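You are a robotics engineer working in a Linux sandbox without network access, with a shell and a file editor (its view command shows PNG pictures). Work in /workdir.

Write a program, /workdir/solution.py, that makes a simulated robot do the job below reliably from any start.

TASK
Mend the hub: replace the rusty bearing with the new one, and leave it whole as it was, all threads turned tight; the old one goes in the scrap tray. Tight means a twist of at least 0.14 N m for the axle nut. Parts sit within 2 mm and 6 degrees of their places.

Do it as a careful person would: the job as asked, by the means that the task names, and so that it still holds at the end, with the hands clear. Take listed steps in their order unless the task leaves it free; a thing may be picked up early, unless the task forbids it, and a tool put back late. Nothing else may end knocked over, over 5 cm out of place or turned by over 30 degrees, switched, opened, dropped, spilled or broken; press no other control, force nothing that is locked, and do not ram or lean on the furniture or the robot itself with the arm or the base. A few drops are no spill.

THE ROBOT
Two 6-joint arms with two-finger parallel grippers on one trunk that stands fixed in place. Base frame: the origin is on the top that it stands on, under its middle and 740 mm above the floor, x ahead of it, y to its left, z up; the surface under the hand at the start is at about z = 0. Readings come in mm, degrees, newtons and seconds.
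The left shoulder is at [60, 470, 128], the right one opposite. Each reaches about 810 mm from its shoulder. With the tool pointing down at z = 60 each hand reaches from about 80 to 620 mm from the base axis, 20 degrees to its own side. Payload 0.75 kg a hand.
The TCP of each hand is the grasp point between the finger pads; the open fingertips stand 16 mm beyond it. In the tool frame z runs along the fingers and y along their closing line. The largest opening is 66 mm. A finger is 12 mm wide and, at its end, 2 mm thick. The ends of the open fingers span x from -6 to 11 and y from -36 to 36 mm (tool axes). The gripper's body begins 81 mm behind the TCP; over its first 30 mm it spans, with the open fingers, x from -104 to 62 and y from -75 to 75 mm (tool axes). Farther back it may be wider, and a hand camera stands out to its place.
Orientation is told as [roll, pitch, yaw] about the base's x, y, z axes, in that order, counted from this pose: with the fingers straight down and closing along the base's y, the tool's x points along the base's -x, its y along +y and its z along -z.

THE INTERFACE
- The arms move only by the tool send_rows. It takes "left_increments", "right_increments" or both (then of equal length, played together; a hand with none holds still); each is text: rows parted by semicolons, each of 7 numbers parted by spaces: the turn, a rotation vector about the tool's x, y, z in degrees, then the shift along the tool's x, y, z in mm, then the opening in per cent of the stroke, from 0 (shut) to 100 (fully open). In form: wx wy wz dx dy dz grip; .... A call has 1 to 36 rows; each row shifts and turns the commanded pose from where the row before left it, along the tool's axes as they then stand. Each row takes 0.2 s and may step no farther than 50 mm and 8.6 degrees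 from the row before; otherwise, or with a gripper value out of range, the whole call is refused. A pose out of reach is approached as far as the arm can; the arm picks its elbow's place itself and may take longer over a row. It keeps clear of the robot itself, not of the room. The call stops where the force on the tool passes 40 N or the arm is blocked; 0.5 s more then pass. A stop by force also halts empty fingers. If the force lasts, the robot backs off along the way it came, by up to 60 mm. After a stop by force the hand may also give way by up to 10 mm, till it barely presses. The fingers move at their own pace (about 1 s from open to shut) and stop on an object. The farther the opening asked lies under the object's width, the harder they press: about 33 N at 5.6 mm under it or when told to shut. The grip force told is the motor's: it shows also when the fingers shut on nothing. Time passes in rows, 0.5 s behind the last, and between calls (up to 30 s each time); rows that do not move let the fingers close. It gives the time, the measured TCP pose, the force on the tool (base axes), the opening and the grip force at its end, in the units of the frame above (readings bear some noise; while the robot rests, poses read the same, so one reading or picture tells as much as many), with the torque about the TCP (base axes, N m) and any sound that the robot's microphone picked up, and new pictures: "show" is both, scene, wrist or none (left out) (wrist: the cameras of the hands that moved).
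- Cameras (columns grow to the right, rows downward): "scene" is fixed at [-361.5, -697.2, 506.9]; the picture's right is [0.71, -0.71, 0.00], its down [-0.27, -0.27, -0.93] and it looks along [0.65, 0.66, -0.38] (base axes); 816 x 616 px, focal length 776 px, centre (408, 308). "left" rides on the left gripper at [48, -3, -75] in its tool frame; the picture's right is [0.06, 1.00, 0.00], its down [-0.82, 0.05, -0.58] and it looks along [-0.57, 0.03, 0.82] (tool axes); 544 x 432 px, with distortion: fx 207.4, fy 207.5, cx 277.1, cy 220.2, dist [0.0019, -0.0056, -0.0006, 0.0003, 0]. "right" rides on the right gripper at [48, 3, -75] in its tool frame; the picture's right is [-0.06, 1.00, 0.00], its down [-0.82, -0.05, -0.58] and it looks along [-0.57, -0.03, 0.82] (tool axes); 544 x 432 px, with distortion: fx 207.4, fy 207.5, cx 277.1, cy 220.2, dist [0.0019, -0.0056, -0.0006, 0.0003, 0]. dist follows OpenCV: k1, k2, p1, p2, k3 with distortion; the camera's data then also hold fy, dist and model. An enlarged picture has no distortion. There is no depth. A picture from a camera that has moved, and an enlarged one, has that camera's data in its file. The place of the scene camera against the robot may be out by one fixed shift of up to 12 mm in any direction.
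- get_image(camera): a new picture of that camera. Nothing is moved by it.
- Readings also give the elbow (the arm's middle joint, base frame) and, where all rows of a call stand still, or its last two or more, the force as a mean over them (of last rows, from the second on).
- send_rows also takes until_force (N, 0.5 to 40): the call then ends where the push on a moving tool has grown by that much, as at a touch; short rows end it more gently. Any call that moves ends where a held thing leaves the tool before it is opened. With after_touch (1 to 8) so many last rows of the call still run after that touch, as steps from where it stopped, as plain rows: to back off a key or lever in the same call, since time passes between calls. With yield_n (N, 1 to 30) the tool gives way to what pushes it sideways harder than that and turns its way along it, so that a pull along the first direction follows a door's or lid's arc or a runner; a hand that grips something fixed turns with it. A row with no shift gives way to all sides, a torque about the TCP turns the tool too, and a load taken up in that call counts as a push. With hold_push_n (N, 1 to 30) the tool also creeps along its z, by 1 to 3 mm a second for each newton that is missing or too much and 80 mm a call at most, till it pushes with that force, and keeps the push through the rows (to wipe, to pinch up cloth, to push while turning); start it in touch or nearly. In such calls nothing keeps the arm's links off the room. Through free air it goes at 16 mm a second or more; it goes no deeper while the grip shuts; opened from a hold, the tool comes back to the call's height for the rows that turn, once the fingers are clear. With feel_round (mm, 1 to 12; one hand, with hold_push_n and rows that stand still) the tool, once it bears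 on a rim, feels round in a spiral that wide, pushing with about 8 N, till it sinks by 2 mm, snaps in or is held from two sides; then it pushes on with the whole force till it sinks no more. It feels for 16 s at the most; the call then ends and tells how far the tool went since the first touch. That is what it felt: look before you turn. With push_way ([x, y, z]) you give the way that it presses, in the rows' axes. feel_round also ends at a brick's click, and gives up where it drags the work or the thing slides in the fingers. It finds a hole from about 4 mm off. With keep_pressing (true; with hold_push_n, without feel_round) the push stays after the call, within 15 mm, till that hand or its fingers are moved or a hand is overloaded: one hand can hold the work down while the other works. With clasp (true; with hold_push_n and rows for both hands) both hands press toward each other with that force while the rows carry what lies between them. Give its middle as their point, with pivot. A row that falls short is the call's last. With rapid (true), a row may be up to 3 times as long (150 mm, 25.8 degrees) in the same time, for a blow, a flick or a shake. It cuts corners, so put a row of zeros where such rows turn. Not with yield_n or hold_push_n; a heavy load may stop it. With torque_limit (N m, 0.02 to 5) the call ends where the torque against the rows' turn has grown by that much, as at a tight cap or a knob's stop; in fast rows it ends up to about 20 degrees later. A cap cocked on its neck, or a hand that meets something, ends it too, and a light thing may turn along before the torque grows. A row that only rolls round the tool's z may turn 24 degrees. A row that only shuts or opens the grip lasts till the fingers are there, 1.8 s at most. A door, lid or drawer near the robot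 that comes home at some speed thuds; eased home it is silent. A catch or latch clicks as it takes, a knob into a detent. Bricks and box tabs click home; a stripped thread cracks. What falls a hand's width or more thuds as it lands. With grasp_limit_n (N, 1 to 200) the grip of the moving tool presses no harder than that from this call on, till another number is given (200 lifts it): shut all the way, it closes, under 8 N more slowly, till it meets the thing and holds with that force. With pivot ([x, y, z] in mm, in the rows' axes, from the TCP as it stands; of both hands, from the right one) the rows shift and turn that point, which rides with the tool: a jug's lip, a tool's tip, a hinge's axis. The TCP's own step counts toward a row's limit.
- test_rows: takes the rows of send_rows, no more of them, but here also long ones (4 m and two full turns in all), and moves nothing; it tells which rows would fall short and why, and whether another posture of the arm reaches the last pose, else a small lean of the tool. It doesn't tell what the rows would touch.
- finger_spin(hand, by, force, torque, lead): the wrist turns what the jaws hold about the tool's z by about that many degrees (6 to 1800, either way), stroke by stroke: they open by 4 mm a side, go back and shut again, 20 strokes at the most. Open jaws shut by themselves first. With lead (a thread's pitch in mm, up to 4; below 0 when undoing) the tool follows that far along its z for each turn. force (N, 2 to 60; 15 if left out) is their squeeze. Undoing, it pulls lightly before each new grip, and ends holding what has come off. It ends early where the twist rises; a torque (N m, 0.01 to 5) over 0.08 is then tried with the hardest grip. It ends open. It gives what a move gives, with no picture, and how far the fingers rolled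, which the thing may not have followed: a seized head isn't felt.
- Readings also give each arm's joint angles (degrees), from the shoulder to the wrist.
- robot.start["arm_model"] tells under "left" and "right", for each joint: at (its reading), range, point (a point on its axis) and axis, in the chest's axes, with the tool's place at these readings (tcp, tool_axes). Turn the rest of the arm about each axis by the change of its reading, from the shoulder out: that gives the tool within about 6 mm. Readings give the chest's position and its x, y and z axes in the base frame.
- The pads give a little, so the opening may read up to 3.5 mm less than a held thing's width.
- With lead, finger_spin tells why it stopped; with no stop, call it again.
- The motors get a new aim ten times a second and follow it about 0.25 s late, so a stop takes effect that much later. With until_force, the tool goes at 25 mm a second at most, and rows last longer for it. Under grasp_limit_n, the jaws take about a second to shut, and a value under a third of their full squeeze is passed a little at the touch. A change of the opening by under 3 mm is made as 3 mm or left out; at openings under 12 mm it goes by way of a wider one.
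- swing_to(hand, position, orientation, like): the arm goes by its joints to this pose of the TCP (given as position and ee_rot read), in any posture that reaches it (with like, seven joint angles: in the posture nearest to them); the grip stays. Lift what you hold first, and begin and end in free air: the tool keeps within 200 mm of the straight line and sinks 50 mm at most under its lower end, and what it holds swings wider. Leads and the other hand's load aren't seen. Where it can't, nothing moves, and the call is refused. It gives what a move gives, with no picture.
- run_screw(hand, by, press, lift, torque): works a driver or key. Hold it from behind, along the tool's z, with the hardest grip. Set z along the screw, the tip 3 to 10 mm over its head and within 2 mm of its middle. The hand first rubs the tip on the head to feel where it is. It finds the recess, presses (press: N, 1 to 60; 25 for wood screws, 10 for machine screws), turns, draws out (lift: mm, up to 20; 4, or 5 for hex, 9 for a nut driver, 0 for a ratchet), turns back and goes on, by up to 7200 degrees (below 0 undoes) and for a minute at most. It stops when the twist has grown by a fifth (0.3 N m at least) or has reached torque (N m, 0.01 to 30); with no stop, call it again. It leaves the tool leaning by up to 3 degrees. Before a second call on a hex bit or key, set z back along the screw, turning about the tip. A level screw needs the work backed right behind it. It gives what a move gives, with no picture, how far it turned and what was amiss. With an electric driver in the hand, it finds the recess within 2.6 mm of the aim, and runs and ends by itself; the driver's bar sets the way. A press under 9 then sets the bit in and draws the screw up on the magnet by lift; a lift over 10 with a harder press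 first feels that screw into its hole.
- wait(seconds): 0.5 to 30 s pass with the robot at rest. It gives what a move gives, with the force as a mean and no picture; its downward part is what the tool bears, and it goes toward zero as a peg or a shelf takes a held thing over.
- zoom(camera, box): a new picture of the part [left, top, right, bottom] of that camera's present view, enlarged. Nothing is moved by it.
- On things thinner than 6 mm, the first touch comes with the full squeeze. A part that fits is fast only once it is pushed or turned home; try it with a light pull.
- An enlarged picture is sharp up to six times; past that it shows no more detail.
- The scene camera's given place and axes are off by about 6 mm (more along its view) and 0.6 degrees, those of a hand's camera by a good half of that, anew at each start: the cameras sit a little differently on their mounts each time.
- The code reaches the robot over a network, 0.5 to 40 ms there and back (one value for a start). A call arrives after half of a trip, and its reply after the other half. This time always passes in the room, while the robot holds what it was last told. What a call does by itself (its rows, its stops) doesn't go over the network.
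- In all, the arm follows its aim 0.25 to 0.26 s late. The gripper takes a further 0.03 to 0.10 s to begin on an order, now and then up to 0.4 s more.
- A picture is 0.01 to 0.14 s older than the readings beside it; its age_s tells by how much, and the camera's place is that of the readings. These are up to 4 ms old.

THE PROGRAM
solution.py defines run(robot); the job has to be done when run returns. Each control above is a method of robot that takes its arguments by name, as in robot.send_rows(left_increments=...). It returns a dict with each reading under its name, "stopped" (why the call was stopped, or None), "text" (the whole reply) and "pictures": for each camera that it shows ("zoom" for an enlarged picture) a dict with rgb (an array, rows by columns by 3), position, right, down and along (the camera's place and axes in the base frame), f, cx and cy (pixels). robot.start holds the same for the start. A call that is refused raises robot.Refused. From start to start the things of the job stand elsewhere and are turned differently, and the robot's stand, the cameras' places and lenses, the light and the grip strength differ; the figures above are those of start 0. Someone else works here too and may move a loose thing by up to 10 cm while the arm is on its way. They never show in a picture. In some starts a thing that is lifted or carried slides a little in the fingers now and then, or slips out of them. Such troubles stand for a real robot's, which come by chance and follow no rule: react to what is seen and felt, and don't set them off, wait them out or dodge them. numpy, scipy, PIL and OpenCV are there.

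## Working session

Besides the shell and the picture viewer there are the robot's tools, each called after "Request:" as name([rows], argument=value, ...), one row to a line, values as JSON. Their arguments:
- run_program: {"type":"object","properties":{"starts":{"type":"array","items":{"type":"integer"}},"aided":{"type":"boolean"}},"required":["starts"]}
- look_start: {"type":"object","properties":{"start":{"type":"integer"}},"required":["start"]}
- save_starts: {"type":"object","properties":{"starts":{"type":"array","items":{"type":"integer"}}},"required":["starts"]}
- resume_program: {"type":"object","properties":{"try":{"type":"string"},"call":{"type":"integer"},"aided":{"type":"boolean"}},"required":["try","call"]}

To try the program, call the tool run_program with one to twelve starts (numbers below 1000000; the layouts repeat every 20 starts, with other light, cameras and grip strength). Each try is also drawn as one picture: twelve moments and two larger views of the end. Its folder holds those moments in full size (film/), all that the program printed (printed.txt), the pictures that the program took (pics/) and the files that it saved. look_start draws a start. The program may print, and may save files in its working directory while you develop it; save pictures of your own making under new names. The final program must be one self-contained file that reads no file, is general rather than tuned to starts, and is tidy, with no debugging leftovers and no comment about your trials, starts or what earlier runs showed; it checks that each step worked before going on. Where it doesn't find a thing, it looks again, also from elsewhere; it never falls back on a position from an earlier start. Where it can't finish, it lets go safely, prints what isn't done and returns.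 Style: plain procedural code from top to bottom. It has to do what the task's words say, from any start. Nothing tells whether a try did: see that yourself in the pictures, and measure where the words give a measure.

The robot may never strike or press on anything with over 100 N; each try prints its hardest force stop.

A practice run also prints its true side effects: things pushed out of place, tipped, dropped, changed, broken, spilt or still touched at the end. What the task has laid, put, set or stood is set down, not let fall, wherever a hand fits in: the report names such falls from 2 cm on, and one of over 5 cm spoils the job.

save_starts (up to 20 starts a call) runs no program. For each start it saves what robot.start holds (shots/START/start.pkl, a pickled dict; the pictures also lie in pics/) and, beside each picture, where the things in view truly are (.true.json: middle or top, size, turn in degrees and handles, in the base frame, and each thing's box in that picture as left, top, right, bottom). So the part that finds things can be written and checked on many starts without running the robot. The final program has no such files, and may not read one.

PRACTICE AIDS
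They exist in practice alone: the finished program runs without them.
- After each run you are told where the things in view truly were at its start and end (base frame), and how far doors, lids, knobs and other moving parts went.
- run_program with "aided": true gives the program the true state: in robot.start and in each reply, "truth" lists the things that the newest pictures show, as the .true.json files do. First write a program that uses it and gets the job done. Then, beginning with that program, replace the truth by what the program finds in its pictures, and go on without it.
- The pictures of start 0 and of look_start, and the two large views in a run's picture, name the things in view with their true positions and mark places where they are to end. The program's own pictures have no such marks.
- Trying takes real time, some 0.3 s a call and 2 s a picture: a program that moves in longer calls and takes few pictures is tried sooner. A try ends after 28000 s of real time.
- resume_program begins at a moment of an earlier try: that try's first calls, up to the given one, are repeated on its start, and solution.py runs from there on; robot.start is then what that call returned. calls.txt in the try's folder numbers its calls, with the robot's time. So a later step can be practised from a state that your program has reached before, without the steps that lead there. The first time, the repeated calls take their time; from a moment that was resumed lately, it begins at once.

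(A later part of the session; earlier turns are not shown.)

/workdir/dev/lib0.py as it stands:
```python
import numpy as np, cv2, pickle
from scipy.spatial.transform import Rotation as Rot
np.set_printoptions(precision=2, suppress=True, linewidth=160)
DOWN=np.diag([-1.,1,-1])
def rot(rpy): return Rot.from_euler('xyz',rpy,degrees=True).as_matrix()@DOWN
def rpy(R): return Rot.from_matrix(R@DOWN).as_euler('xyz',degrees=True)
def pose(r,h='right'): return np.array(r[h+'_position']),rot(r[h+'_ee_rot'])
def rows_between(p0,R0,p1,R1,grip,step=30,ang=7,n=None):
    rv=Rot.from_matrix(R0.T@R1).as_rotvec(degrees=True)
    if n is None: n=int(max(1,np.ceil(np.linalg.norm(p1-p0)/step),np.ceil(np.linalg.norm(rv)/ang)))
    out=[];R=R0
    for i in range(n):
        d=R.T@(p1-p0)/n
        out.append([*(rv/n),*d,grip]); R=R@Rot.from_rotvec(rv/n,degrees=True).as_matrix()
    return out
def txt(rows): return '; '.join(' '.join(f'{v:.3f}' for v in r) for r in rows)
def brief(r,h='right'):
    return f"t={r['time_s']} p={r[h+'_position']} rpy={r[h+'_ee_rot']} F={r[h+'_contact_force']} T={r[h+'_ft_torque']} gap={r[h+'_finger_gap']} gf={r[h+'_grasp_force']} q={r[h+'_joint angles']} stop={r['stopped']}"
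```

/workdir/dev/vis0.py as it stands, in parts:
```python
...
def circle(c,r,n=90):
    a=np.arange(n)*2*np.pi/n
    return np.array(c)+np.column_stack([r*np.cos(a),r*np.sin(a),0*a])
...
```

View /workdir/dev/a.png

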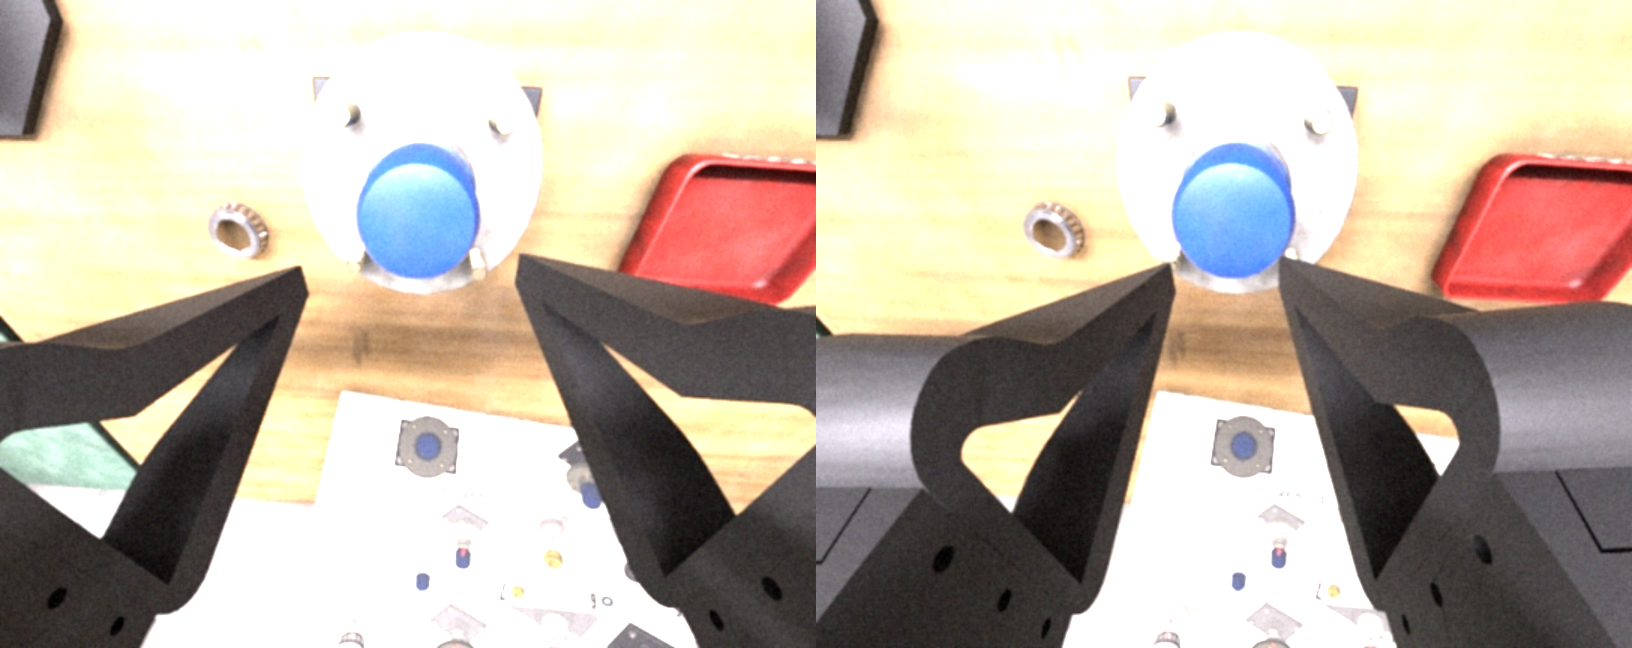

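```bash
cd /workdir/dev; cat > geo.py <<'E'
import cv2
import numpy as np
from scipy.optimize import least_squares
from scipy.spatial.transform import Rotation

UP = np.array([0.0, 0.0, 1.0])


# ---------------------------------------------------------------- poses (4 x 4, mm, degrees)

def frame(position=(0, 0, 0), turn=(0, 0, 0)):
    """A pose from a position and a rotation vector or matrix."""
    pose = np.eye(4)
    turn = np.asarray(turn, float)
    pose[:3, :3] = turn if turn.ndim == 2 else Rotation.from_rotvec(turn, degrees=True).as_matrix()
    pose[:3, 3] = position
    return pose


def inverse(pose):
    return frame(-pose[:3, 3] @ pose[:3, :3], pose[:3, :3].T)


def carry(pose, points):
    return np.asarray(points, float) @ pose[:3, :3].T + pose[:3, 3]


def nudged(pose, step):
    """The pose shifted by step[:3] and turned about its own origin by step[3:], in base axes."""
    return frame(pose[:3, 3] + step[:3], frame(turn=step[3:])[:3, :3] @ pose[:3, :3])


def step_between(a, b):
    turn = Rotation.from_matrix(b[:3, :3] @ a[:3, :3].T).as_rotvec(degrees=True)
    return np.r_[b[:3, 3] - a[:3, 3], turn]


def unit(vectors):
    return vectors / np.maximum(np.linalg.norm(vectors, axis=-1, keepdims=True), 1e-9)


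def wrap(angle, period=360.0):
    return (angle + period / 2) % period - period / 2


# ---------------------------------------------------------------- shapes of the parts

def solid(profile, sides=48, at=(0, 0), stretch=(1, 1), phase=0.0):
    """Faces and edges of a turned or prismatic shape.

    The profile runs outward over the top, down the wall and back underneath, as
    (radius, height, kind); kind 2 is a crease that shows, 1 shows only as an outline, 0 never.
    """
    radius, height, kind = np.array(profile, float).T
    angle = np.radians(phase) + np.arange(sides + 1) * 2 * np.pi / sides
    mesh = np.dstack([at[0] + stretch[0] * np.outer(radius, np.cos(angle)),
                      at[1] + stretch[1] * np.outer(radius, np.sin(angle)),
                      np.outer(height, np.ones(sides + 1))])
    faces = np.stack([mesh[:-1, :-1], mesh[1:, :-1], mesh[1:, 1:], mesh[:-1, 1:]], axis=2)
    normal = unit(np.cross(faces[:, :, 2] - faces[:, :, 0], faces[:, :, 3] - faces[:, :, 1]))
    edges = []
    for i in range(len(radius) - 1):
        for j in range(sides):
            if kind[i] and i:
                edges.append((mesh[i, j], mesh[i, j + 1], normal[i - 1, j], normal[i, j], kind[i]))
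            if kind[i] and abs(height[i] - height[i + 1]) > 3:
                edges.append((mesh[i, j], mesh[i + 1, j], normal[i, j - 1], normal[i, j], 1 + (sides == 6)))
    samples = []
    for a, b, one, other, sort in edges:
        length = np.linalg.norm(b - a)
        count = max(1, round(length / 2))
        samples += [np.r_[a + (b - a) * (k + 0.5) / count, (b - a) / length, one, other, sort] for k in range(count)]
    return {"faces": faces.reshape(-1, 4, 3), "edges": np.array(samples).reshape(-1, 13)}


def joined(*shapes):
    return {key: np.concatenate([shape[key] for shape in shapes]) for key in ("faces", "edges")}


def moved(shape, pose):
    edges = shape["edges"]
    turned = [edges[:, k:k + 3] @ pose[:3, :3].T for k in (3, 6, 9)]
    return {"faces": carry(pose, shape["faces"]),
            "edges": np.column_stack([carry(pose, edges[:, :3]), *turned, edges[:, 12]])}


def hidden(eye, points, faces):
    """Which points lie behind one of the faces."""
    faces, rays = faces - eye, points - eye
    normal = unit(np.cross(faces[:, 2] - faces[:, 0], faces[:, 3] - faces[:, 1]))
    offset = (normal * faces[:, 0]).sum(1)
    faces, normal, offset = faces[offset < 0], normal[offset < 0], offset[offset < 0]
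    behind = rays @ normal.T * (1 - 1.0 / np.linalg.norm(rays, axis=1))[:, None] < offset
    for k in range(4):
        behind &= rays @ np.cross(faces[:, k], faces[:, (k + 1) % 4]).T <= 0
    return behind.any(1)


# ---------------------------------------------------------------- pictures

def camera_pose(picture):
    axes = np.column_stack([picture["right"], picture["down"], picture["along"]])
    return frame(picture["position"], Rotation.from_matrix(axes).as_matrix())


def make_view(picture, pose, blinds=np.zeros((0, 4, 3))):
    """A picture with its camera's pose and the faces (the fingers) that stand in its way."""
    tone = cv2.GaussianBlur(100 * np.log(picture["rgb"].astype(np.float32) + 30), (0, 0), 0.7)
    return dict(picture, pose=pose, tone=tone, blinds=blinds)


def project(view, points):
    local = carry(inverse(view["pose"]), points)
    depth = np.maximum(local[..., 2], 1e-3)
    x, y = np.clip(local[..., 0] / depth, -2, 2), np.clip(local[..., 1] / depth, -2, 2)
    if "dist" in view:
        k1, k2, p1, p2, k3 = view["dist"]
        r2 = x * x + y * y
        gain = 1 + r2 * (k1 + r2 * (k2 + r2 * k3))
        x, y = (x * gain + 2 * p1 * x * y + p2 * (r2 + 2 * x * x),
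                y * gain + p1 * (r2 + 2 * y * y) + 2 * p2 * x * y)
    return np.stack([view["f"] * x + view["cx"], view.get("fy", view["f"]) * y + view["cy"]], axis=-1) - 0.5


def ground(view, pixel, height):
    """Where the line of sight through a pixel meets a level plane."""
    ray = view["pose"][:3, :3] @ [(pixel[0] + 0.5 - view["cx"]) / view["f"], (pixel[1] + 0.5 - view["cy"]) / view["f"], 1]
    eye = view["pose"][:3, 3]
    return eye + ray * (height - eye[2]) / min(ray[2], -1e-3)


def inside(view, pixels, margin=3):
    size = np.array(view["rgb"].shape[1::-1])
    return ((pixels > margin) & (pixels < size - 1 - margin)).all(-1)


def sample(image, pixels):
    pixels = pixels.astype(np.float32)
    return cv2.remap(image, pixels[..., 0], pixels[..., 1], cv2.INTER_LINEAR, borderMode=cv2.BORDER_REPLICATE)


def visible_edges(view, shape, pose, others=()):
    """Points and directions (in the shape's own frame) of the edges that the view should show."""
    placed = moved(shape, pose)
    edges, eye = placed["edges"], view["pose"][:3, 3]
    sight = unit(eye - edges[:, :3])
    one, other = (sight * edges[:, 6:9]).sum(1), (sight * edges[:, 9:12]).sum(1)
    shown = (one * other < 0) | ((edges[:, 12] == 2) & (one > 0) & (other > 0))
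    shown = np.flatnonzero(shown & inside(view, project(view, edges[:, :3])))
    faces = np.concatenate([placed["faces"], view["blinds"]] + [carry(p, s["faces"]) for s, p in others])
    return shape["edges"][shown[~hidden(eye, edges[shown, :3], faces)], :6]


def edge_normals(view, pose, edges):
    pixels = project(view, carry(pose, edges[:, :3]))
    along = unit(project(view, carry(pose, edges[:, :3] + 0.1 * edges[:, 3:])) - pixels)
    return pixels, along[:, ::-1] * [-1, 1]


def nearest_edges(view, pixels, normals, reach):
    """Distance along each normal to the picture's edge there, and that edge's strength."""
    steps = np.arange(-np.ceil(reach) - 1, np.ceil(reach) + 1.1, 0.5)
    line = pixels[:, None] + steps[:, None] * normals[:, None]
    aside = (normals[:, ::-1] * [-1, 1])[:, None]
    tone = sum(sample(view["tone"], line + k * aside) for k in (-1.2, 0, 1.2)) / 3
    slope = np.linalg.norm(tone[:, 2:] - tone[:, :-2], axis=2)
    peaks = slope[:, 1:-1] * ((slope[:, 1:-1] >= slope[:, 2:]) & (slope[:, 1:-1] > slope[:, :-2]))
    best = np.argmax(np.sqrt(peaks) * np.exp(-0.5 * (steps[2:-2] / reach) ** 2), axis=1)
    a, b, c = (slope[np.arange(len(best)), best + k] for k in range(3))
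    return steps[2:-2][best] + np.clip(0.25 * (a - c) / np.minimum(a - 2 * b + c, -1e-6), -0.5, 0.5), b * peaks.any(1)


def best_shifts(view, shape, pose, span, others=(), count=1, most=160):
    """The level shifts within the span (mm) at which the shape's edges match the picture best."""
    edges = visible_edges(view, shape, pose, others)
    if len(edges) < 12:
        return [np.zeros(3)]
    edges = edges[::1 + len(edges) // most]
    pitch = span / 20
    line = np.arange(-20, 21) * pitch
    shifts = np.stack([*np.meshgrid(line, line), np.zeros((41, 41))], axis=-1).reshape(-1, 3)
    pixels = project(view, carry(pose, edges[:, :3]) + shifts[:, None])
    normals = edge_normals(view, pose, edges)[1]
    blur = max(0.6, 0.5 * pitch * view["f"] / np.linalg.norm(pose[:3, 3] - view["pose"][:3, 3]))
    tone = cv2.GaussianBlur(view["tone"], (0, 0), blur)
    slope = np.linalg.norm(sample(tone, pixels + blur * normals) - sample(tone, pixels - blur * normals), axis=2)
    score = (slope / (slope + 15)).mean(1).reshape(41, 41)
    score = (score * (score == cv2.dilate(score, np.ones((5, 5))))).ravel()
    return list(shifts[np.argsort(-score)[:count]])


def fit(view, shape, pose, slack, others=(), reach=2.5):
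    """Draw a shape onto the picture's edges, from up to reach mm off.

    slack holds how far it may plausibly shift and turn from the given pose. Returns the pose,
    the share of its edges that the picture confirms, and the matched points.
    """
    scale = view["f"] / np.linalg.norm(pose[:3, 3] - view["pose"][:3, 3])
    step, last = np.zeros(6), max(1.2, 0.45 * scale)
    for width in np.geomspace(max(last, reach * scale), last, 4).tolist() + [last]:
        edges = visible_edges(view, shape, nudged(pose, step), others)
        if len(edges) < 12:
            return pose, 0.0, None
        pixels, normals = edge_normals(view, nudged(pose, step), edges)
        offset, strength = nearest_edges(view, pixels, normals, width)
        aim = (pixels * normals).sum(1) + offset
        weight = np.clip((strength - 2) / 10, 0, 1)
        for _ in range(4):
            tries = [project(view, carry(nudged(pose, step + d), edges[:, :3])) for d in np.eye(7, 6, -1) * 0.02]
            miss, *rest = [aim - (t * normals).sum(1) for t in tries]
            gains = (miss - np.array(rest)).T / 0.02
            trust = weight / (1 + (3 * miss / width) ** 2) / (0.8 * last) ** 2
            prior = 1 / np.square(slack)
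            step = step + np.linalg.solve(gains.T * trust @ gains + np.diag(prior), gains.T @ (trust * miss) - prior * step)
    good = (np.abs(miss) < 0.55 * last) & (weight > 0.3)
    return nudged(pose, step), good.mean(), (edges[good, :3], normals[good], aim[good])
E
cat > shapes.py <<'E'
from geo import *
ROOT2 = np.sqrt(2)
PLATE = solid([(0, 10, 0), (0.99 * ROOT2, 10, 0), (ROOT2, 9.3, 1), (ROOT2, 0.5, 1), (0, 0.5, 0)], 4, stretch=(50, 70), phase=45)
BLOCK = solid([(0, 36, 0), (20 * ROOT2, 36, 0), (20 * ROOT2, 10, 0)], 4, phase=45)
SPINDLE = solid([(0, 109, 0), (6.9, 109, 2), (8, 107.5, 1), (8, 95, 0), (9.5, 93.5, 1), (9.5, 73, 1), (12.5, 60, 0), (12.5, 42, 0), (18, 42, 1), (18, 36, 0)], 32)
STUDS = [solid([(0, 37, 0), (3.7, 37, 2), (5, 35.5, 1), (5, 15, 0)], 12, at=(x, y)) for x in (-35.4, 35.4) for y in (-35.4, 35.4)]
HUB = joined(solid([(14.5, 32, 0), (17.5, 32, 0), (22.3, 40, 2), (24.5, 40, 1), (25.2, 39, 1), (25.2, 34, 0), (28.5, 34, 1), (28.5, 17, 0), (31, 15, 0), (65, 15, 1), (66, 14, 1), (66, 6, 1), (28, 6, 0), (28, 0, 0), (14.5, 0, 0), (14.5, 32, 0)]), *STUDS)
CAP = solid([(0, 38, 0), (24, 38, 2), (27, 33.5, 1), (27, 2, 0), (28.2, 1.5, 1), (28.2, 0, 1), (0, 0, 0)])
E
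cat > dbg.py <<'E'
from geo import *
import json,pickle
np.set_printoptions(precision=2, suppress=True, linewidth=170)
def load(path):
    d=json.load(open(path+'.json')); d={k:(np.array(v) if isinstance(v,list) else v) for k,v in d.items()}
    d['rgb']=cv2.imread(path+'.png')[:,:,::-1].copy(); return d
def draw(view,items,scale=2,size=None,text=''):
    im=cv2.resize(view['rgb'][:,:,::-1],None,fx=scale,fy=scale,interpolation=cv2.INTER_CUBIC); allp=[]
    for k,(shape,pose) in enumerate(items):
        e=visible_edges(view,shape,pose,[o for j,o in enumerate(items) if j!=k])
        uv=(project(view,carry(pose,e[:,:3]))+.5)*scale-.5; allp.append(uv)
        for u,v in uv: cv2.circle(im,(int(round(u*4)),int(round(v*4))),4,[(0,255,0),(0,0,255),(255,0,255),(255,255,0)][k%4],-1,cv2.LINE_AA,2)
    if size:
        a=allp[0] if len(allp[0]) else np.array([[272.,216]])*scale; c=(a.max(0)+a.min(0))/2; im=cv2.getRectSubPix(im,(size,size),tuple(np.round(c)))
    cv2.putText(im,text,(4,16),0,.5,(0,0,0),3); cv2.putText(im,text,(4,16),0,.5,(0,255,255),1)
    return im
def grid(ims,cols,name='a.png'):
    H=max(i.shape[0] for i in ims);W=max(i.shape[1] for i in ims)
    ims=[np.pad(i,((0,H-i.shape[0]),(0,W-i.shape[1]),(0,0))) for i in ims]
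    while len(ims)%cols: ims.append(ims[0]*0)
    cv2.imwrite('/workdir/dev/'+name,np.vstack([np.hstack(ims[i:i+cols]) for i in range(0,len(ims),cols)]))
E
cat > t5.py <<'E'
from dbg import *
from lib0 import pose
log=pickle.load(open('../runs/003_start15/log.pkl','rb'))
r=log[7]; T=frame(*pose(r)); pic=r['pictures']['right']; M=inverse(T)@camera_pose(pic); M[:3,3]+=[-3.3+-0.0,1.2+1.1,0]
v=make_view(pic,M)
def rayof(uv): 
    d=M[:3,:3]@[(uv[0]/1.5-v['cx'])/v['f'],(uv[1]/1.5-v['cy'])/v['f'],1]; return d
def tri(a,b):
    A=np.column_stack([rayof(a),-rayof((b[0]-816,b[1]))]); t=np.linalg.lstsq(A,np.array([0,-16.5,0]),rcond=None)[0]; return M[:3,3]+t[0]*rayof(a)
def ony(a,y): d=rayof(a); return M[:3,3]+d*(y-M[1,3])/d[1]
for a,b in (((300,267),(1169,266)),((307,293),(1175,291)),((135,415),(1058,411)),((125,349),(1050,345)),((168,582),(1081,580)),((165,613),(1077,613))): print(tri(a,b))
for a in ((125,349),(205,575),(165,613),(140,645),(260,420),(50,342),(0,345)): print(a,ony(a,-33))
E
python3 t5.py
```

```text
[  7.27 -33.8   15.04]
[ -0.24 -32.71  12.  ]
[  9.6  -40.18 -43.88]
[ 18.31 -40.34 -38.84]
[-17.18 -40.77 -56.64]
[-21.75 -41.79 -59.53]
(125, 349) [ 22.6  -33.   -44.75]
(205, 575) [-14.16 -33.   -56.71]
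(165, 613) [ -9.15 -33.   -62.44]
(140, 645) [ -7.48 -33.   -65.82]
(260, 420) [ -8.64 -33.   -30.54]
(50, 342) [ 27.94 -33.   -50.31]
(0, 345) [ 29.93 -33.   -53.34]
```

```bash
cd /workdir; ls; ls dev; ls runs; cat dev/geo.py
```

```text
dev
pics
runs
shots
solution.py
start0
__pycache__
a.png
dbg.py
ex0.py
geo.py
kin0.py
lib0.py
m0.png
m1.png
mont.py
shapes.py
t1.py
t2.py
t3.py
t4.py
t5.py
vis0.py
002_start15
003_start15
004_start15
005_start15
006_start15
007_start15
008_start15
009_start15
010_start15
011_start0
011_start15
011_start3
011_start35
012_start1
012_start15
012_start22
012_start29
012_start43
012_start64
import cv2
import numpy as np
from scipy.optimize import least_squares
from scipy.spatial.transform import Rotation

UP = np.array([0.0, 0.0, 1.0])


# ---------------------------------------------------------------- poses (4 x 4, mm, degrees)

def frame(position=(0, 0, 0), turn=(0, 0, 0)):
    """A pose from a position and a rotation vector or matrix."""
    pose = np.eye(4)
    turn = np.asarray(turn, float)
    pose[:3, :3] = turn if turn.ndim == 2 else Rotation.from_rotvec(turn, degrees=True).as_matrix()
    pose[:3, 3] = position
    return pose


def inverse(pose):
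    return frame(-pose[:3, 3] @ pose[:3, :3], pose[:3, :3].T)


def carry(pose, points):
    return np.asarray(points, float) @ pose[:3, :3].T + pose[:3, 3]


def nudged(pose, step):
    """The pose shifted by step[:3] and turned about its own origin by step[3:], in base axes."""
    return frame(pose[:3, 3] + step[:3], frame(turn=step[3:])[:3, :3] @ pose[:3, :3])


def step_between(a, b):
    turn = Rotation.from_matrix(b[:3, :3] @ a[:3, :3].T).as_rotvec(degrees=True)
    return np.r_[b[:3, 3] - a[:3, 3], turn]


def unit(vectors):
    return vectors / np.maximum(np.linalg.norm(vectors, axis=-1, keepdims=True), 1e-9)


def wrap(angle, period=360.0):
    return (angle + period / 2) % period - period / 2


# ---------------------------------------------------------------- shapes of the parts

def solid(profile, sides=48, at=(0, 0), stretch=(1, 1), phase=0.0):
    """Faces and edges of a turned or prismatic shape.

    The profile runs outward over the top, down the wall and back underneath, as
    (radius, height, kind); kind 2 is a crease that shows, 1 shows only as an outline, 0 never.
    """
    radius, height, kind = np.array(profile, float).T
    angle = np.radians(phase) + np.arange(sides + 1) * 2 * np.pi / sides
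    mesh = np.dstack([at[0] + stretch[0] * np.outer(radius, np.cos(angle)),
                      at[1] + stretch[1] * np.outer(radius, np.sin(angle)),
                      np.outer(height, np.ones(sides + 1))])
    faces = np.stack([mesh[:-1, :-1], mesh[1:, :-1], mesh[1:, 1:], mesh[:-1, 1:]], axis=2)
    normal = unit(np.cross(faces[:, :, 2] - faces[:, :, 0], faces[:, :, 3] - faces[:, :, 1]))
    edges = []
    for i in range(len(radius) - 1):
        for j in range(sides):
            if kind[i] and i:
                edges.append((mesh[i, j], mesh[i, j + 1], normal[i - 1, j], normal[i, j], kind[i]))
            if kind[i] and abs(height[i] - height[i + 1]) > 3:
                edges.append((mesh[i, j], mesh[i + 1, j], normal[i, j - 1], normal[i, j], 1 + (sides == 6)))
    samples = []
    for a, b, one, other, sort in edges:
        length = np.linalg.norm(b - a)
        count = max(1, round(length / 2))
        samples += [np.r_[a + (b - a) * (k + 0.5) / count, (b - a) / length, one, other, sort] for k in range(count)]
    return {"faces": faces.reshape(-1, 4, 3), "edges": np.array(samples).reshape(-1, 13)}


def joined(*shapes):
    return {key: np.concatenate([shape[key] for shape in shapes]) for key in ("faces", "edges")}


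def moved(shape, pose):
    edges = shape["edges"]
    turned = [edges[:, k:k + 3] @ pose[:3, :3].T for k in (3, 6, 9)]
    return {"faces": carry(pose, shape["faces"]),
            "edges": np.column_stack([carry(pose, edges[:, :3]), *turned, edges[:, 12]])}


def hidden(eye, points, faces):
    """Which points lie behind one of the faces."""
    faces, rays = faces - eye, points - eye
    normal = unit(np.cross(faces[:, 2] - faces[:, 0], faces[:, 3] - faces[:, 1]))
    offset = (normal * faces[:, 0]).sum(1)
    faces, normal, offset = faces[offset < 0], normal[offset < 0], offset[offset < 0]
    behind = rays @ normal.T * (1 - 1.0 / np.linalg.norm(rays, axis=1))[:, None] < offset
    for k in range(4):
        behind &= rays @ np.cross(faces[:, k], faces[:, (k + 1) % 4]).T <= 0
    return behind.any(1)


# ---------------------------------------------------------------- pictures

def camera_pose(picture):
    axes = np.column_stack([picture["right"], picture["down"], picture["along"]])
    return frame(picture["position"], Rotation.from_matrix(axes).as_matrix())


def make_view(picture, pose, blinds=np.zeros((0, 4, 3))):
    """A picture with its camera's pose and the faces (the fingers) that stand in its way."""
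    tone = cv2.GaussianBlur(100 * np.log(picture["rgb"].astype(np.float32) + 30), (0, 0), 0.7)
    return dict(picture, pose=pose, tone=tone, blinds=blinds)


def project(view, points):
    local = carry(inverse(view["pose"]), points)
    depth = np.maximum(local[..., 2], 1e-3)
    x, y = np.clip(local[..., 0] / depth, -2, 2), np.clip(local[..., 1] / depth, -2, 2)
    if "dist" in view:
        k1, k2, p1, p2, k3 = view["dist"]
        r2 = x * x + y * y
        gain = 1 + r2 * (k1 + r2 * (k2 + r2 * k3))
        x, y = (x * gain + 2 * p1 * x * y + p2 * (r2 + 2 * x * x),
                y * gain + p1 * (r2 + 2 * y * y) + 2 * p2 * x * y)
    return np.stack([view["f"] * x + view["cx"], view.get("fy", view["f"]) * y + view["cy"]], axis=-1) - 0.5


def ground(view, pixel, height):
    """Where the line of sight through a pixel meets a level plane."""
    ray = view["pose"][:3, :3] @ [(pixel[0] + 0.5 - view["cx"]) / view["f"], (pixel[1] + 0.5 - view["cy"]) / view["f"], 1]
    eye = view["pose"][:3, 3]
    return eye + ray * (height - eye[2]) / min(ray[2], -1e-3)


def inside(view, pixels, margin=3):
    size = np.array(view["rgb"].shape[1::-1])
    return ((pixels > margin) & (pixels < size - 1 - margin)).all(-1)


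def sample(image, pixels):
    pixels = pixels.astype(np.float32)
    return cv2.remap(image, pixels[..., 0], pixels[..., 1], cv2.INTER_LINEAR, borderMode=cv2.BORDER_REPLICATE)


def visible_edges(view, shape, pose, others=()):
    """Points and directions (in the shape's own frame) of the edges that the view should show."""
    placed = moved(shape, pose)
    edges, eye = placed["edges"], view["pose"][:3, 3]
    sight = unit(eye - edges[:, :3])
    one, other = (sight * edges[:, 6:9]).sum(1), (sight * edges[:, 9:12]).sum(1)
    shown = (one * other < 0) | ((edges[:, 12] == 2) & (one > 0) & (other > 0))
    shown = np.flatnonzero(shown & inside(view, project(view, edges[:, :3])))
    faces = np.concatenate([placed["faces"], view["blinds"]] + [carry(p, s["faces"]) for s, p in others])
    return shape["edges"][shown[~hidden(eye, edges[shown, :3], faces)], :6]


def edge_normals(view, pose, edges):
    pixels = project(view, carry(pose, edges[:, :3]))
    along = unit(project(view, carry(pose, edges[:, :3] + 0.1 * edges[:, 3:])) - pixels)
    return pixels, along[:, ::-1] * [-1, 1]


def nearest_edges(view, pixels, normals, reach):
    """Distance along each normal to the picture's edge there, and that edge's strength."""
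    steps = np.arange(-np.ceil(reach) - 1, np.ceil(reach) + 1.1, 0.5)
    line = pixels[:, None] + steps[:, None] * normals[:, None]
    aside = (normals[:, ::-1] * [-1, 1])[:, None]
    tone = sum(sample(view["tone"], line + k * aside) for k in (-1.2, 0, 1.2)) / 3
    slope = np.linalg.norm(tone[:, 2:] - tone[:, :-2], axis=2)
    peaks = slope[:, 1:-1] * ((slope[:, 1:-1] >= slope[:, 2:]) & (slope[:, 1:-1] > slope[:, :-2]))
    best = np.argmax(np.sqrt(peaks) * np.exp(-0.5 * (steps[2:-2] / reach) ** 2), axis=1)
    a, b, c = (slope[np.arange(len(best)), best + k] for k in range(3))
    return steps[2:-2][best] + np.clip(0.25 * (a - c) / np.minimum(a - 2 * b + c, -1e-6), -0.5, 0.5), b * peaks.any(1)


def best_shifts(view, shape, pose, span, others=(), count=1, most=160):
    """The level shifts within the span (mm) at which the shape's edges match the picture best."""
    edges = visible_edges(view, shape, pose, others)
    if len(edges) < 12:
        return [np.zeros(3)]
    edges = edges[::1 + len(edges) // most]
    pitch = span / 20
    line = np.arange(-20, 21) * pitch
    shifts = np.stack([*np.meshgrid(line, line), np.zeros((41, 41))], axis=-1).reshape(-1, 3)
    pixels = project(view, carry(pose, edges[:, :3]) + shifts[:, None])
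    normals = edge_normals(view, pose, edges)[1]
    blur = max(0.6, 0.5 * pitch * view["f"] / np.linalg.norm(pose[:3, 3] - view["pose"][:3, 3]))
    tone = cv2.GaussianBlur(view["tone"], (0, 0), blur)
    slope = np.linalg.norm(sample(tone, pixels + blur * normals) - sample(tone, pixels - blur * normals), axis=2)
    score = (slope / (slope + 15)).mean(1).reshape(41, 41)
    score = (score * (score == cv2.dilate(score, np.ones((5, 5))))).ravel()
    return list(shifts[np.argsort(-score)[:count]])


def fit(view, shape, pose, slack, others=(), reach=2.5):
    """Draw a shape onto the picture's edges, from up to reach mm off.

    slack holds how far it may plausibly shift and turn from the given pose. Returns the pose,
    the share of its edges that the picture confirms, and the matched points.
    """
    scale = view["f"] / np.linalg.norm(pose[:3, 3] - view["pose"][:3, 3])
    step, last = np.zeros(6), max(1.2, 0.45 * scale)
    for width in np.geomspace(max(last, reach * scale), last, 4).tolist() + [last]:
        edges = visible_edges(view, shape, nudged(pose, step), others)
        if len(edges) < 12:
            return pose, 0.0, None
        pixels, normals = edge_normals(view, nudged(pose, step), edges)
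        offset, strength = nearest_edges(view, pixels, normals, width)
        aim = (pixels * normals).sum(1) + offset
        weight = np.clip((strength - 2) / 10, 0, 1)
        for _ in range(4):
            tries = [project(view, carry(nudged(pose, step + d), edges[:, :3])) for d in np.eye(7, 6, -1) * 0.02]
            miss, *rest = [aim - (t * normals).sum(1) for t in tries]
            gains = (miss - np.array(rest)).T / 0.02
            trust = weight / (1 + (3 * miss / width) ** 2) / (0.8 * last) ** 2
            prior = 1 / np.square(slack)
            step = step + np.linalg.solve(gains.T * trust @ gains + np.diag(prior), gains.T @ (trust * miss) - prior * step)
    good = (np.abs(miss) < 0.55 * last) & (weight > 0.3)
    return nudged(pose, step), good.mean(), (edges[good, :3], normals[good], aim[good])
```

```bash
cd /workdir; cat dev/shapes.py dev/dbg.py dev/kin0.py dev/lib0.py; cat solution.py
```

```text
from geo import *
ROOT2 = np.sqrt(2)
PLATE = solid([(0, 10, 0), (0.99 * ROOT2, 10, 0), (ROOT2, 9.3, 1), (ROOT2, 0.5, 1), (0, 0.5, 0)], 4, stretch=(50, 70), phase=45)
BLOCK = solid([(0, 36, 0), (20 * ROOT2, 36, 0), (20 * ROOT2, 10, 0)], 4, phase=45)
SPINDLE = solid([(0, 109, 0), (6.9, 109, 2), (8, 107.5, 1), (8, 95, 0), (9.5, 93.5, 1), (9.5, 73, 1), (12.5, 60, 0), (12.5, 42, 0), (18, 42, 1), (18, 36, 0)], 32)
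STUDS = [solid([(0, 37, 0), (3.7, 37, 2), (5, 35.5, 1), (5, 15, 0)], 12, at=(x, y)) for x in (-35.4, 35.4) for y in (-35.4, 35.4)]
HUB = joined(solid([(14.5, 32, 0), (17.5, 32, 0), (22.3, 40, 2), (24.5, 40, 1), (25.2, 39, 1), (25.2, 34, 0), (28.5, 34, 1), (28.5, 17, 0), (31, 15, 0), (65, 15, 1), (66, 14, 1), (66, 6, 1), (28, 6, 0), (28, 0, 0), (14.5, 0, 0), (14.5, 32, 0)]), *STUDS)
CAP = solid([(0, 38, 0), (24, 38, 2), (27, 33.5, 1), (27, 2, 0), (28.2, 1.5, 1), (28.2, 0, 1), (0, 0, 0)])
from geo import *
import json,pickle
np.set_printoptions(precision=2, suppress=True, linewidth=170)
def load(path):
    d=json.load(open(path+'.json')); d={k:(np.array(v) if isinstance(v,list) else v) for k,v in d.items()}
    d['rgb']=cv2.imread(path+'.png')[:,:,::-1].copy(); return d
def draw(view,items,scale=2,size=None,text=''):
    im=cv2.resize(view['rgb'][:,:,::-1],None,fx=scale,fy=scale,interpolation=cv2.INTER_CUBIC); allp=[]
    for k,(shape,pose) in enumerate(items):
        e=visible_edges(view,shape,pose,[o for j,o in enumerate(items) if j!=k])
        uv=(project(view,carry(pose,e[:,:3]))+.5)*scale-.5; allp.append(uv)
        for u,v in uv: cv2.circle(im,(int(round(u*4)),int(round(v*4))),4,[(0,255,0),(0,0,255),(255,0,255),(255,255,0)][k%4],-1,cv2.LINE_AA,2)
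    if size:
        a=allp[0] if len(allp[0]) else np.array([[272.,216]])*scale; c=(a.max(0)+a.min(0))/2; im=cv2.getRectSubPix(im,(size,size),tuple(np.round(c)))
    cv2.putText(im,text,(4,16),0,.5,(0,0,0),3); cv2.putText(im,text,(4,16),0,.5,(0,255,255),1)
    return im
def grid(ims,cols,name='a.png'):
    H=max(i.shape[0] for i in ims);W=max(i.shape[1] for i in ims)
    ims=[np.pad(i,((0,H-i.shape[0]),(0,W-i.shape[1]),(0,0))) for i in ims]
    while len(ims)%cols: ims.append(ims[0]*0)
    cv2.imwrite('/workdir/dev/'+name,np.vstack([np.hstack(ims[i:i+cols]) for i in range(0,len(ims),cols)]))
import numpy as np
from scipy.spatial.transform import Rotation as Rot
J6=[0,1,3,4,5,6]
def fk(m,q,chest=np.array([0,0,128.])):
    R=np.eye(3); t=np.zeros(3); ax=[]; pt=[]
    for j,a in zip(J6,q):
        w=np.array(m['axis'][j]); w=w/np.linalg.norm(w); p=np.array(m['point'][j])
        ax.append(R@w); pt.append(R@p+t)
        Rj=Rot.from_rotvec(w*(a-m['at'][j]),degrees=True).as_matrix()
        t=t+R@(p-Rj@p); R=R@Rj
    tcp=R@np.array(m['tcp'])+t; u,_,v=np.linalg.svd(np.array(m['tool_axes']).T)
    J=np.array([np.r_[np.cross(a,tcp-p)*np.pi/180,a] for a,p in zip(ax,pt)]).T
    return tcp+chest,R@u@v,J
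def ik(m,p,R,q):
    q=np.array(q,float)
    for i in range(6):
        a,B,J=fk(m,q); q=q+np.linalg.solve(J,np.r_[p-a,Rot.from_matrix(R@B.T).as_rotvec(degrees=True)])
    return q
import numpy as np, cv2, pickle
from scipy.spatial.transform import Rotation as Rot
np.set_printoptions(precision=2, suppress=True, linewidth=160)
DOWN=np.diag([-1.,1,-1])
def rot(rpy): return Rot.from_euler('xyz',rpy,degrees=True).as_matrix()@DOWN
def rpy(R): return Rot.from_matrix(R@DOWN).as_euler('xyz',degrees=True)
def pose(r,h='right'): return np.array(r[h+'_position']),rot(r[h+'_ee_rot'])
def rows_between(p0,R0,p1,R1,grip,step=30,ang=7,n=None):
    rv=Rot.from_matrix(R0.T@R1).as_rotvec(degrees=True)
    if n is None: n=int(max(1,np.ceil(np.linalg.norm(p1-p0)/step),np.ceil(np.linalg.norm(rv)/ang)))
    out=[];R=R0
    for i in range(n):
        d=R.T@(p1-p0)/n
        out.append([*(rv/n),*d,grip]); R=R@Rot.from_rotvec(rv/n,degrees=True).as_matrix()
    return out
def txt(rows): return '; '.join(' '.join(f'{v:.3f}' for v in r) for r in rows)
def brief(r,h='right'):
    return f"t={r['time_s']} p={r[h+'_position']} rpy={r[h+'_ee_rot']} F={r[h+'_contact_force']} T={r[h+'_ft_torque']} gap={r[h+'_finger_gap']} gf={r[h+'_grasp_force']} q={r[h+'_joint angles']} stop={r['stopped']}"
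import sys,time
sys.path.insert(0,'/workdir/dev')
from ex0 import *
from kin0 import *
def run(robot):
    init(robot); log=[]
    hub=np.array([x['centre'] for x in robot.start['truth'] if x['name']=='trailer hub'][0]); hub[2]=0
    sh=np.array([60,-470,0.]); u=(hub-sh)/np.linalg.norm(hub-sh); v=np.array([-u[1],u[0],0])
    for a,b,z,y in ((0,0,220,0),(0,0,150,0),(0,0,150,90),(0,0,150,160),(0,0,150,-90),(0,0,150,-160),(0,0,150,0),(0,0,104,0),(0,0,190,0),(-110,0,190,0),(-180,0,150,0),(-180,0,70,0),(-120,-100,150,45),(-120,-100,70,45),(-120,110,150,-45),(-120,110,70,-45),(-60,0,190,0),(0,-110,190,0),(0,-110,150,80),(0,-110,190,0),(110,0,190,150),(0,0,190,0)):
        p=hub+a*u+b*v+[0,0,z]; w=np.degrees(np.arctan2(*(p-sh)[1::-1]))
        yaw=w+y
        cur=S.get('yaw',0); 
        if abs(yaw-cur)>90:
            for k in (1,2,3): send(S['p'],rot([0,0,cur+(yaw-cur)*k/4]))
        if z>S['p'][2]+30: send(np.r_[S['p'][:2],z],S['R'])
        send(np.r_[p[:2],max(z,S['p'][2])],rot([0,0,yaw])); S['yaw']=yaw
        if z==104:
            locate(hub,CAPM,CAPS,True); goto(p+[0,0,30],yaw,it=3); send(S['p']-[0,0,25],S['R'],step=10,still=2); r=S['r']
        else: r=send(p,rot([0,0,yaw]),still=2)
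        log.append((r,snap()))
        if len(log)==1:
            zs=[call('zoom',camera='right',box=b)['pictures']['zoom'] for b in ([170,90,390,265],)]
    pickle.dump((hub,robot.start['arm_model']['right'],log,zs),open('log.pkl','wb'))
```

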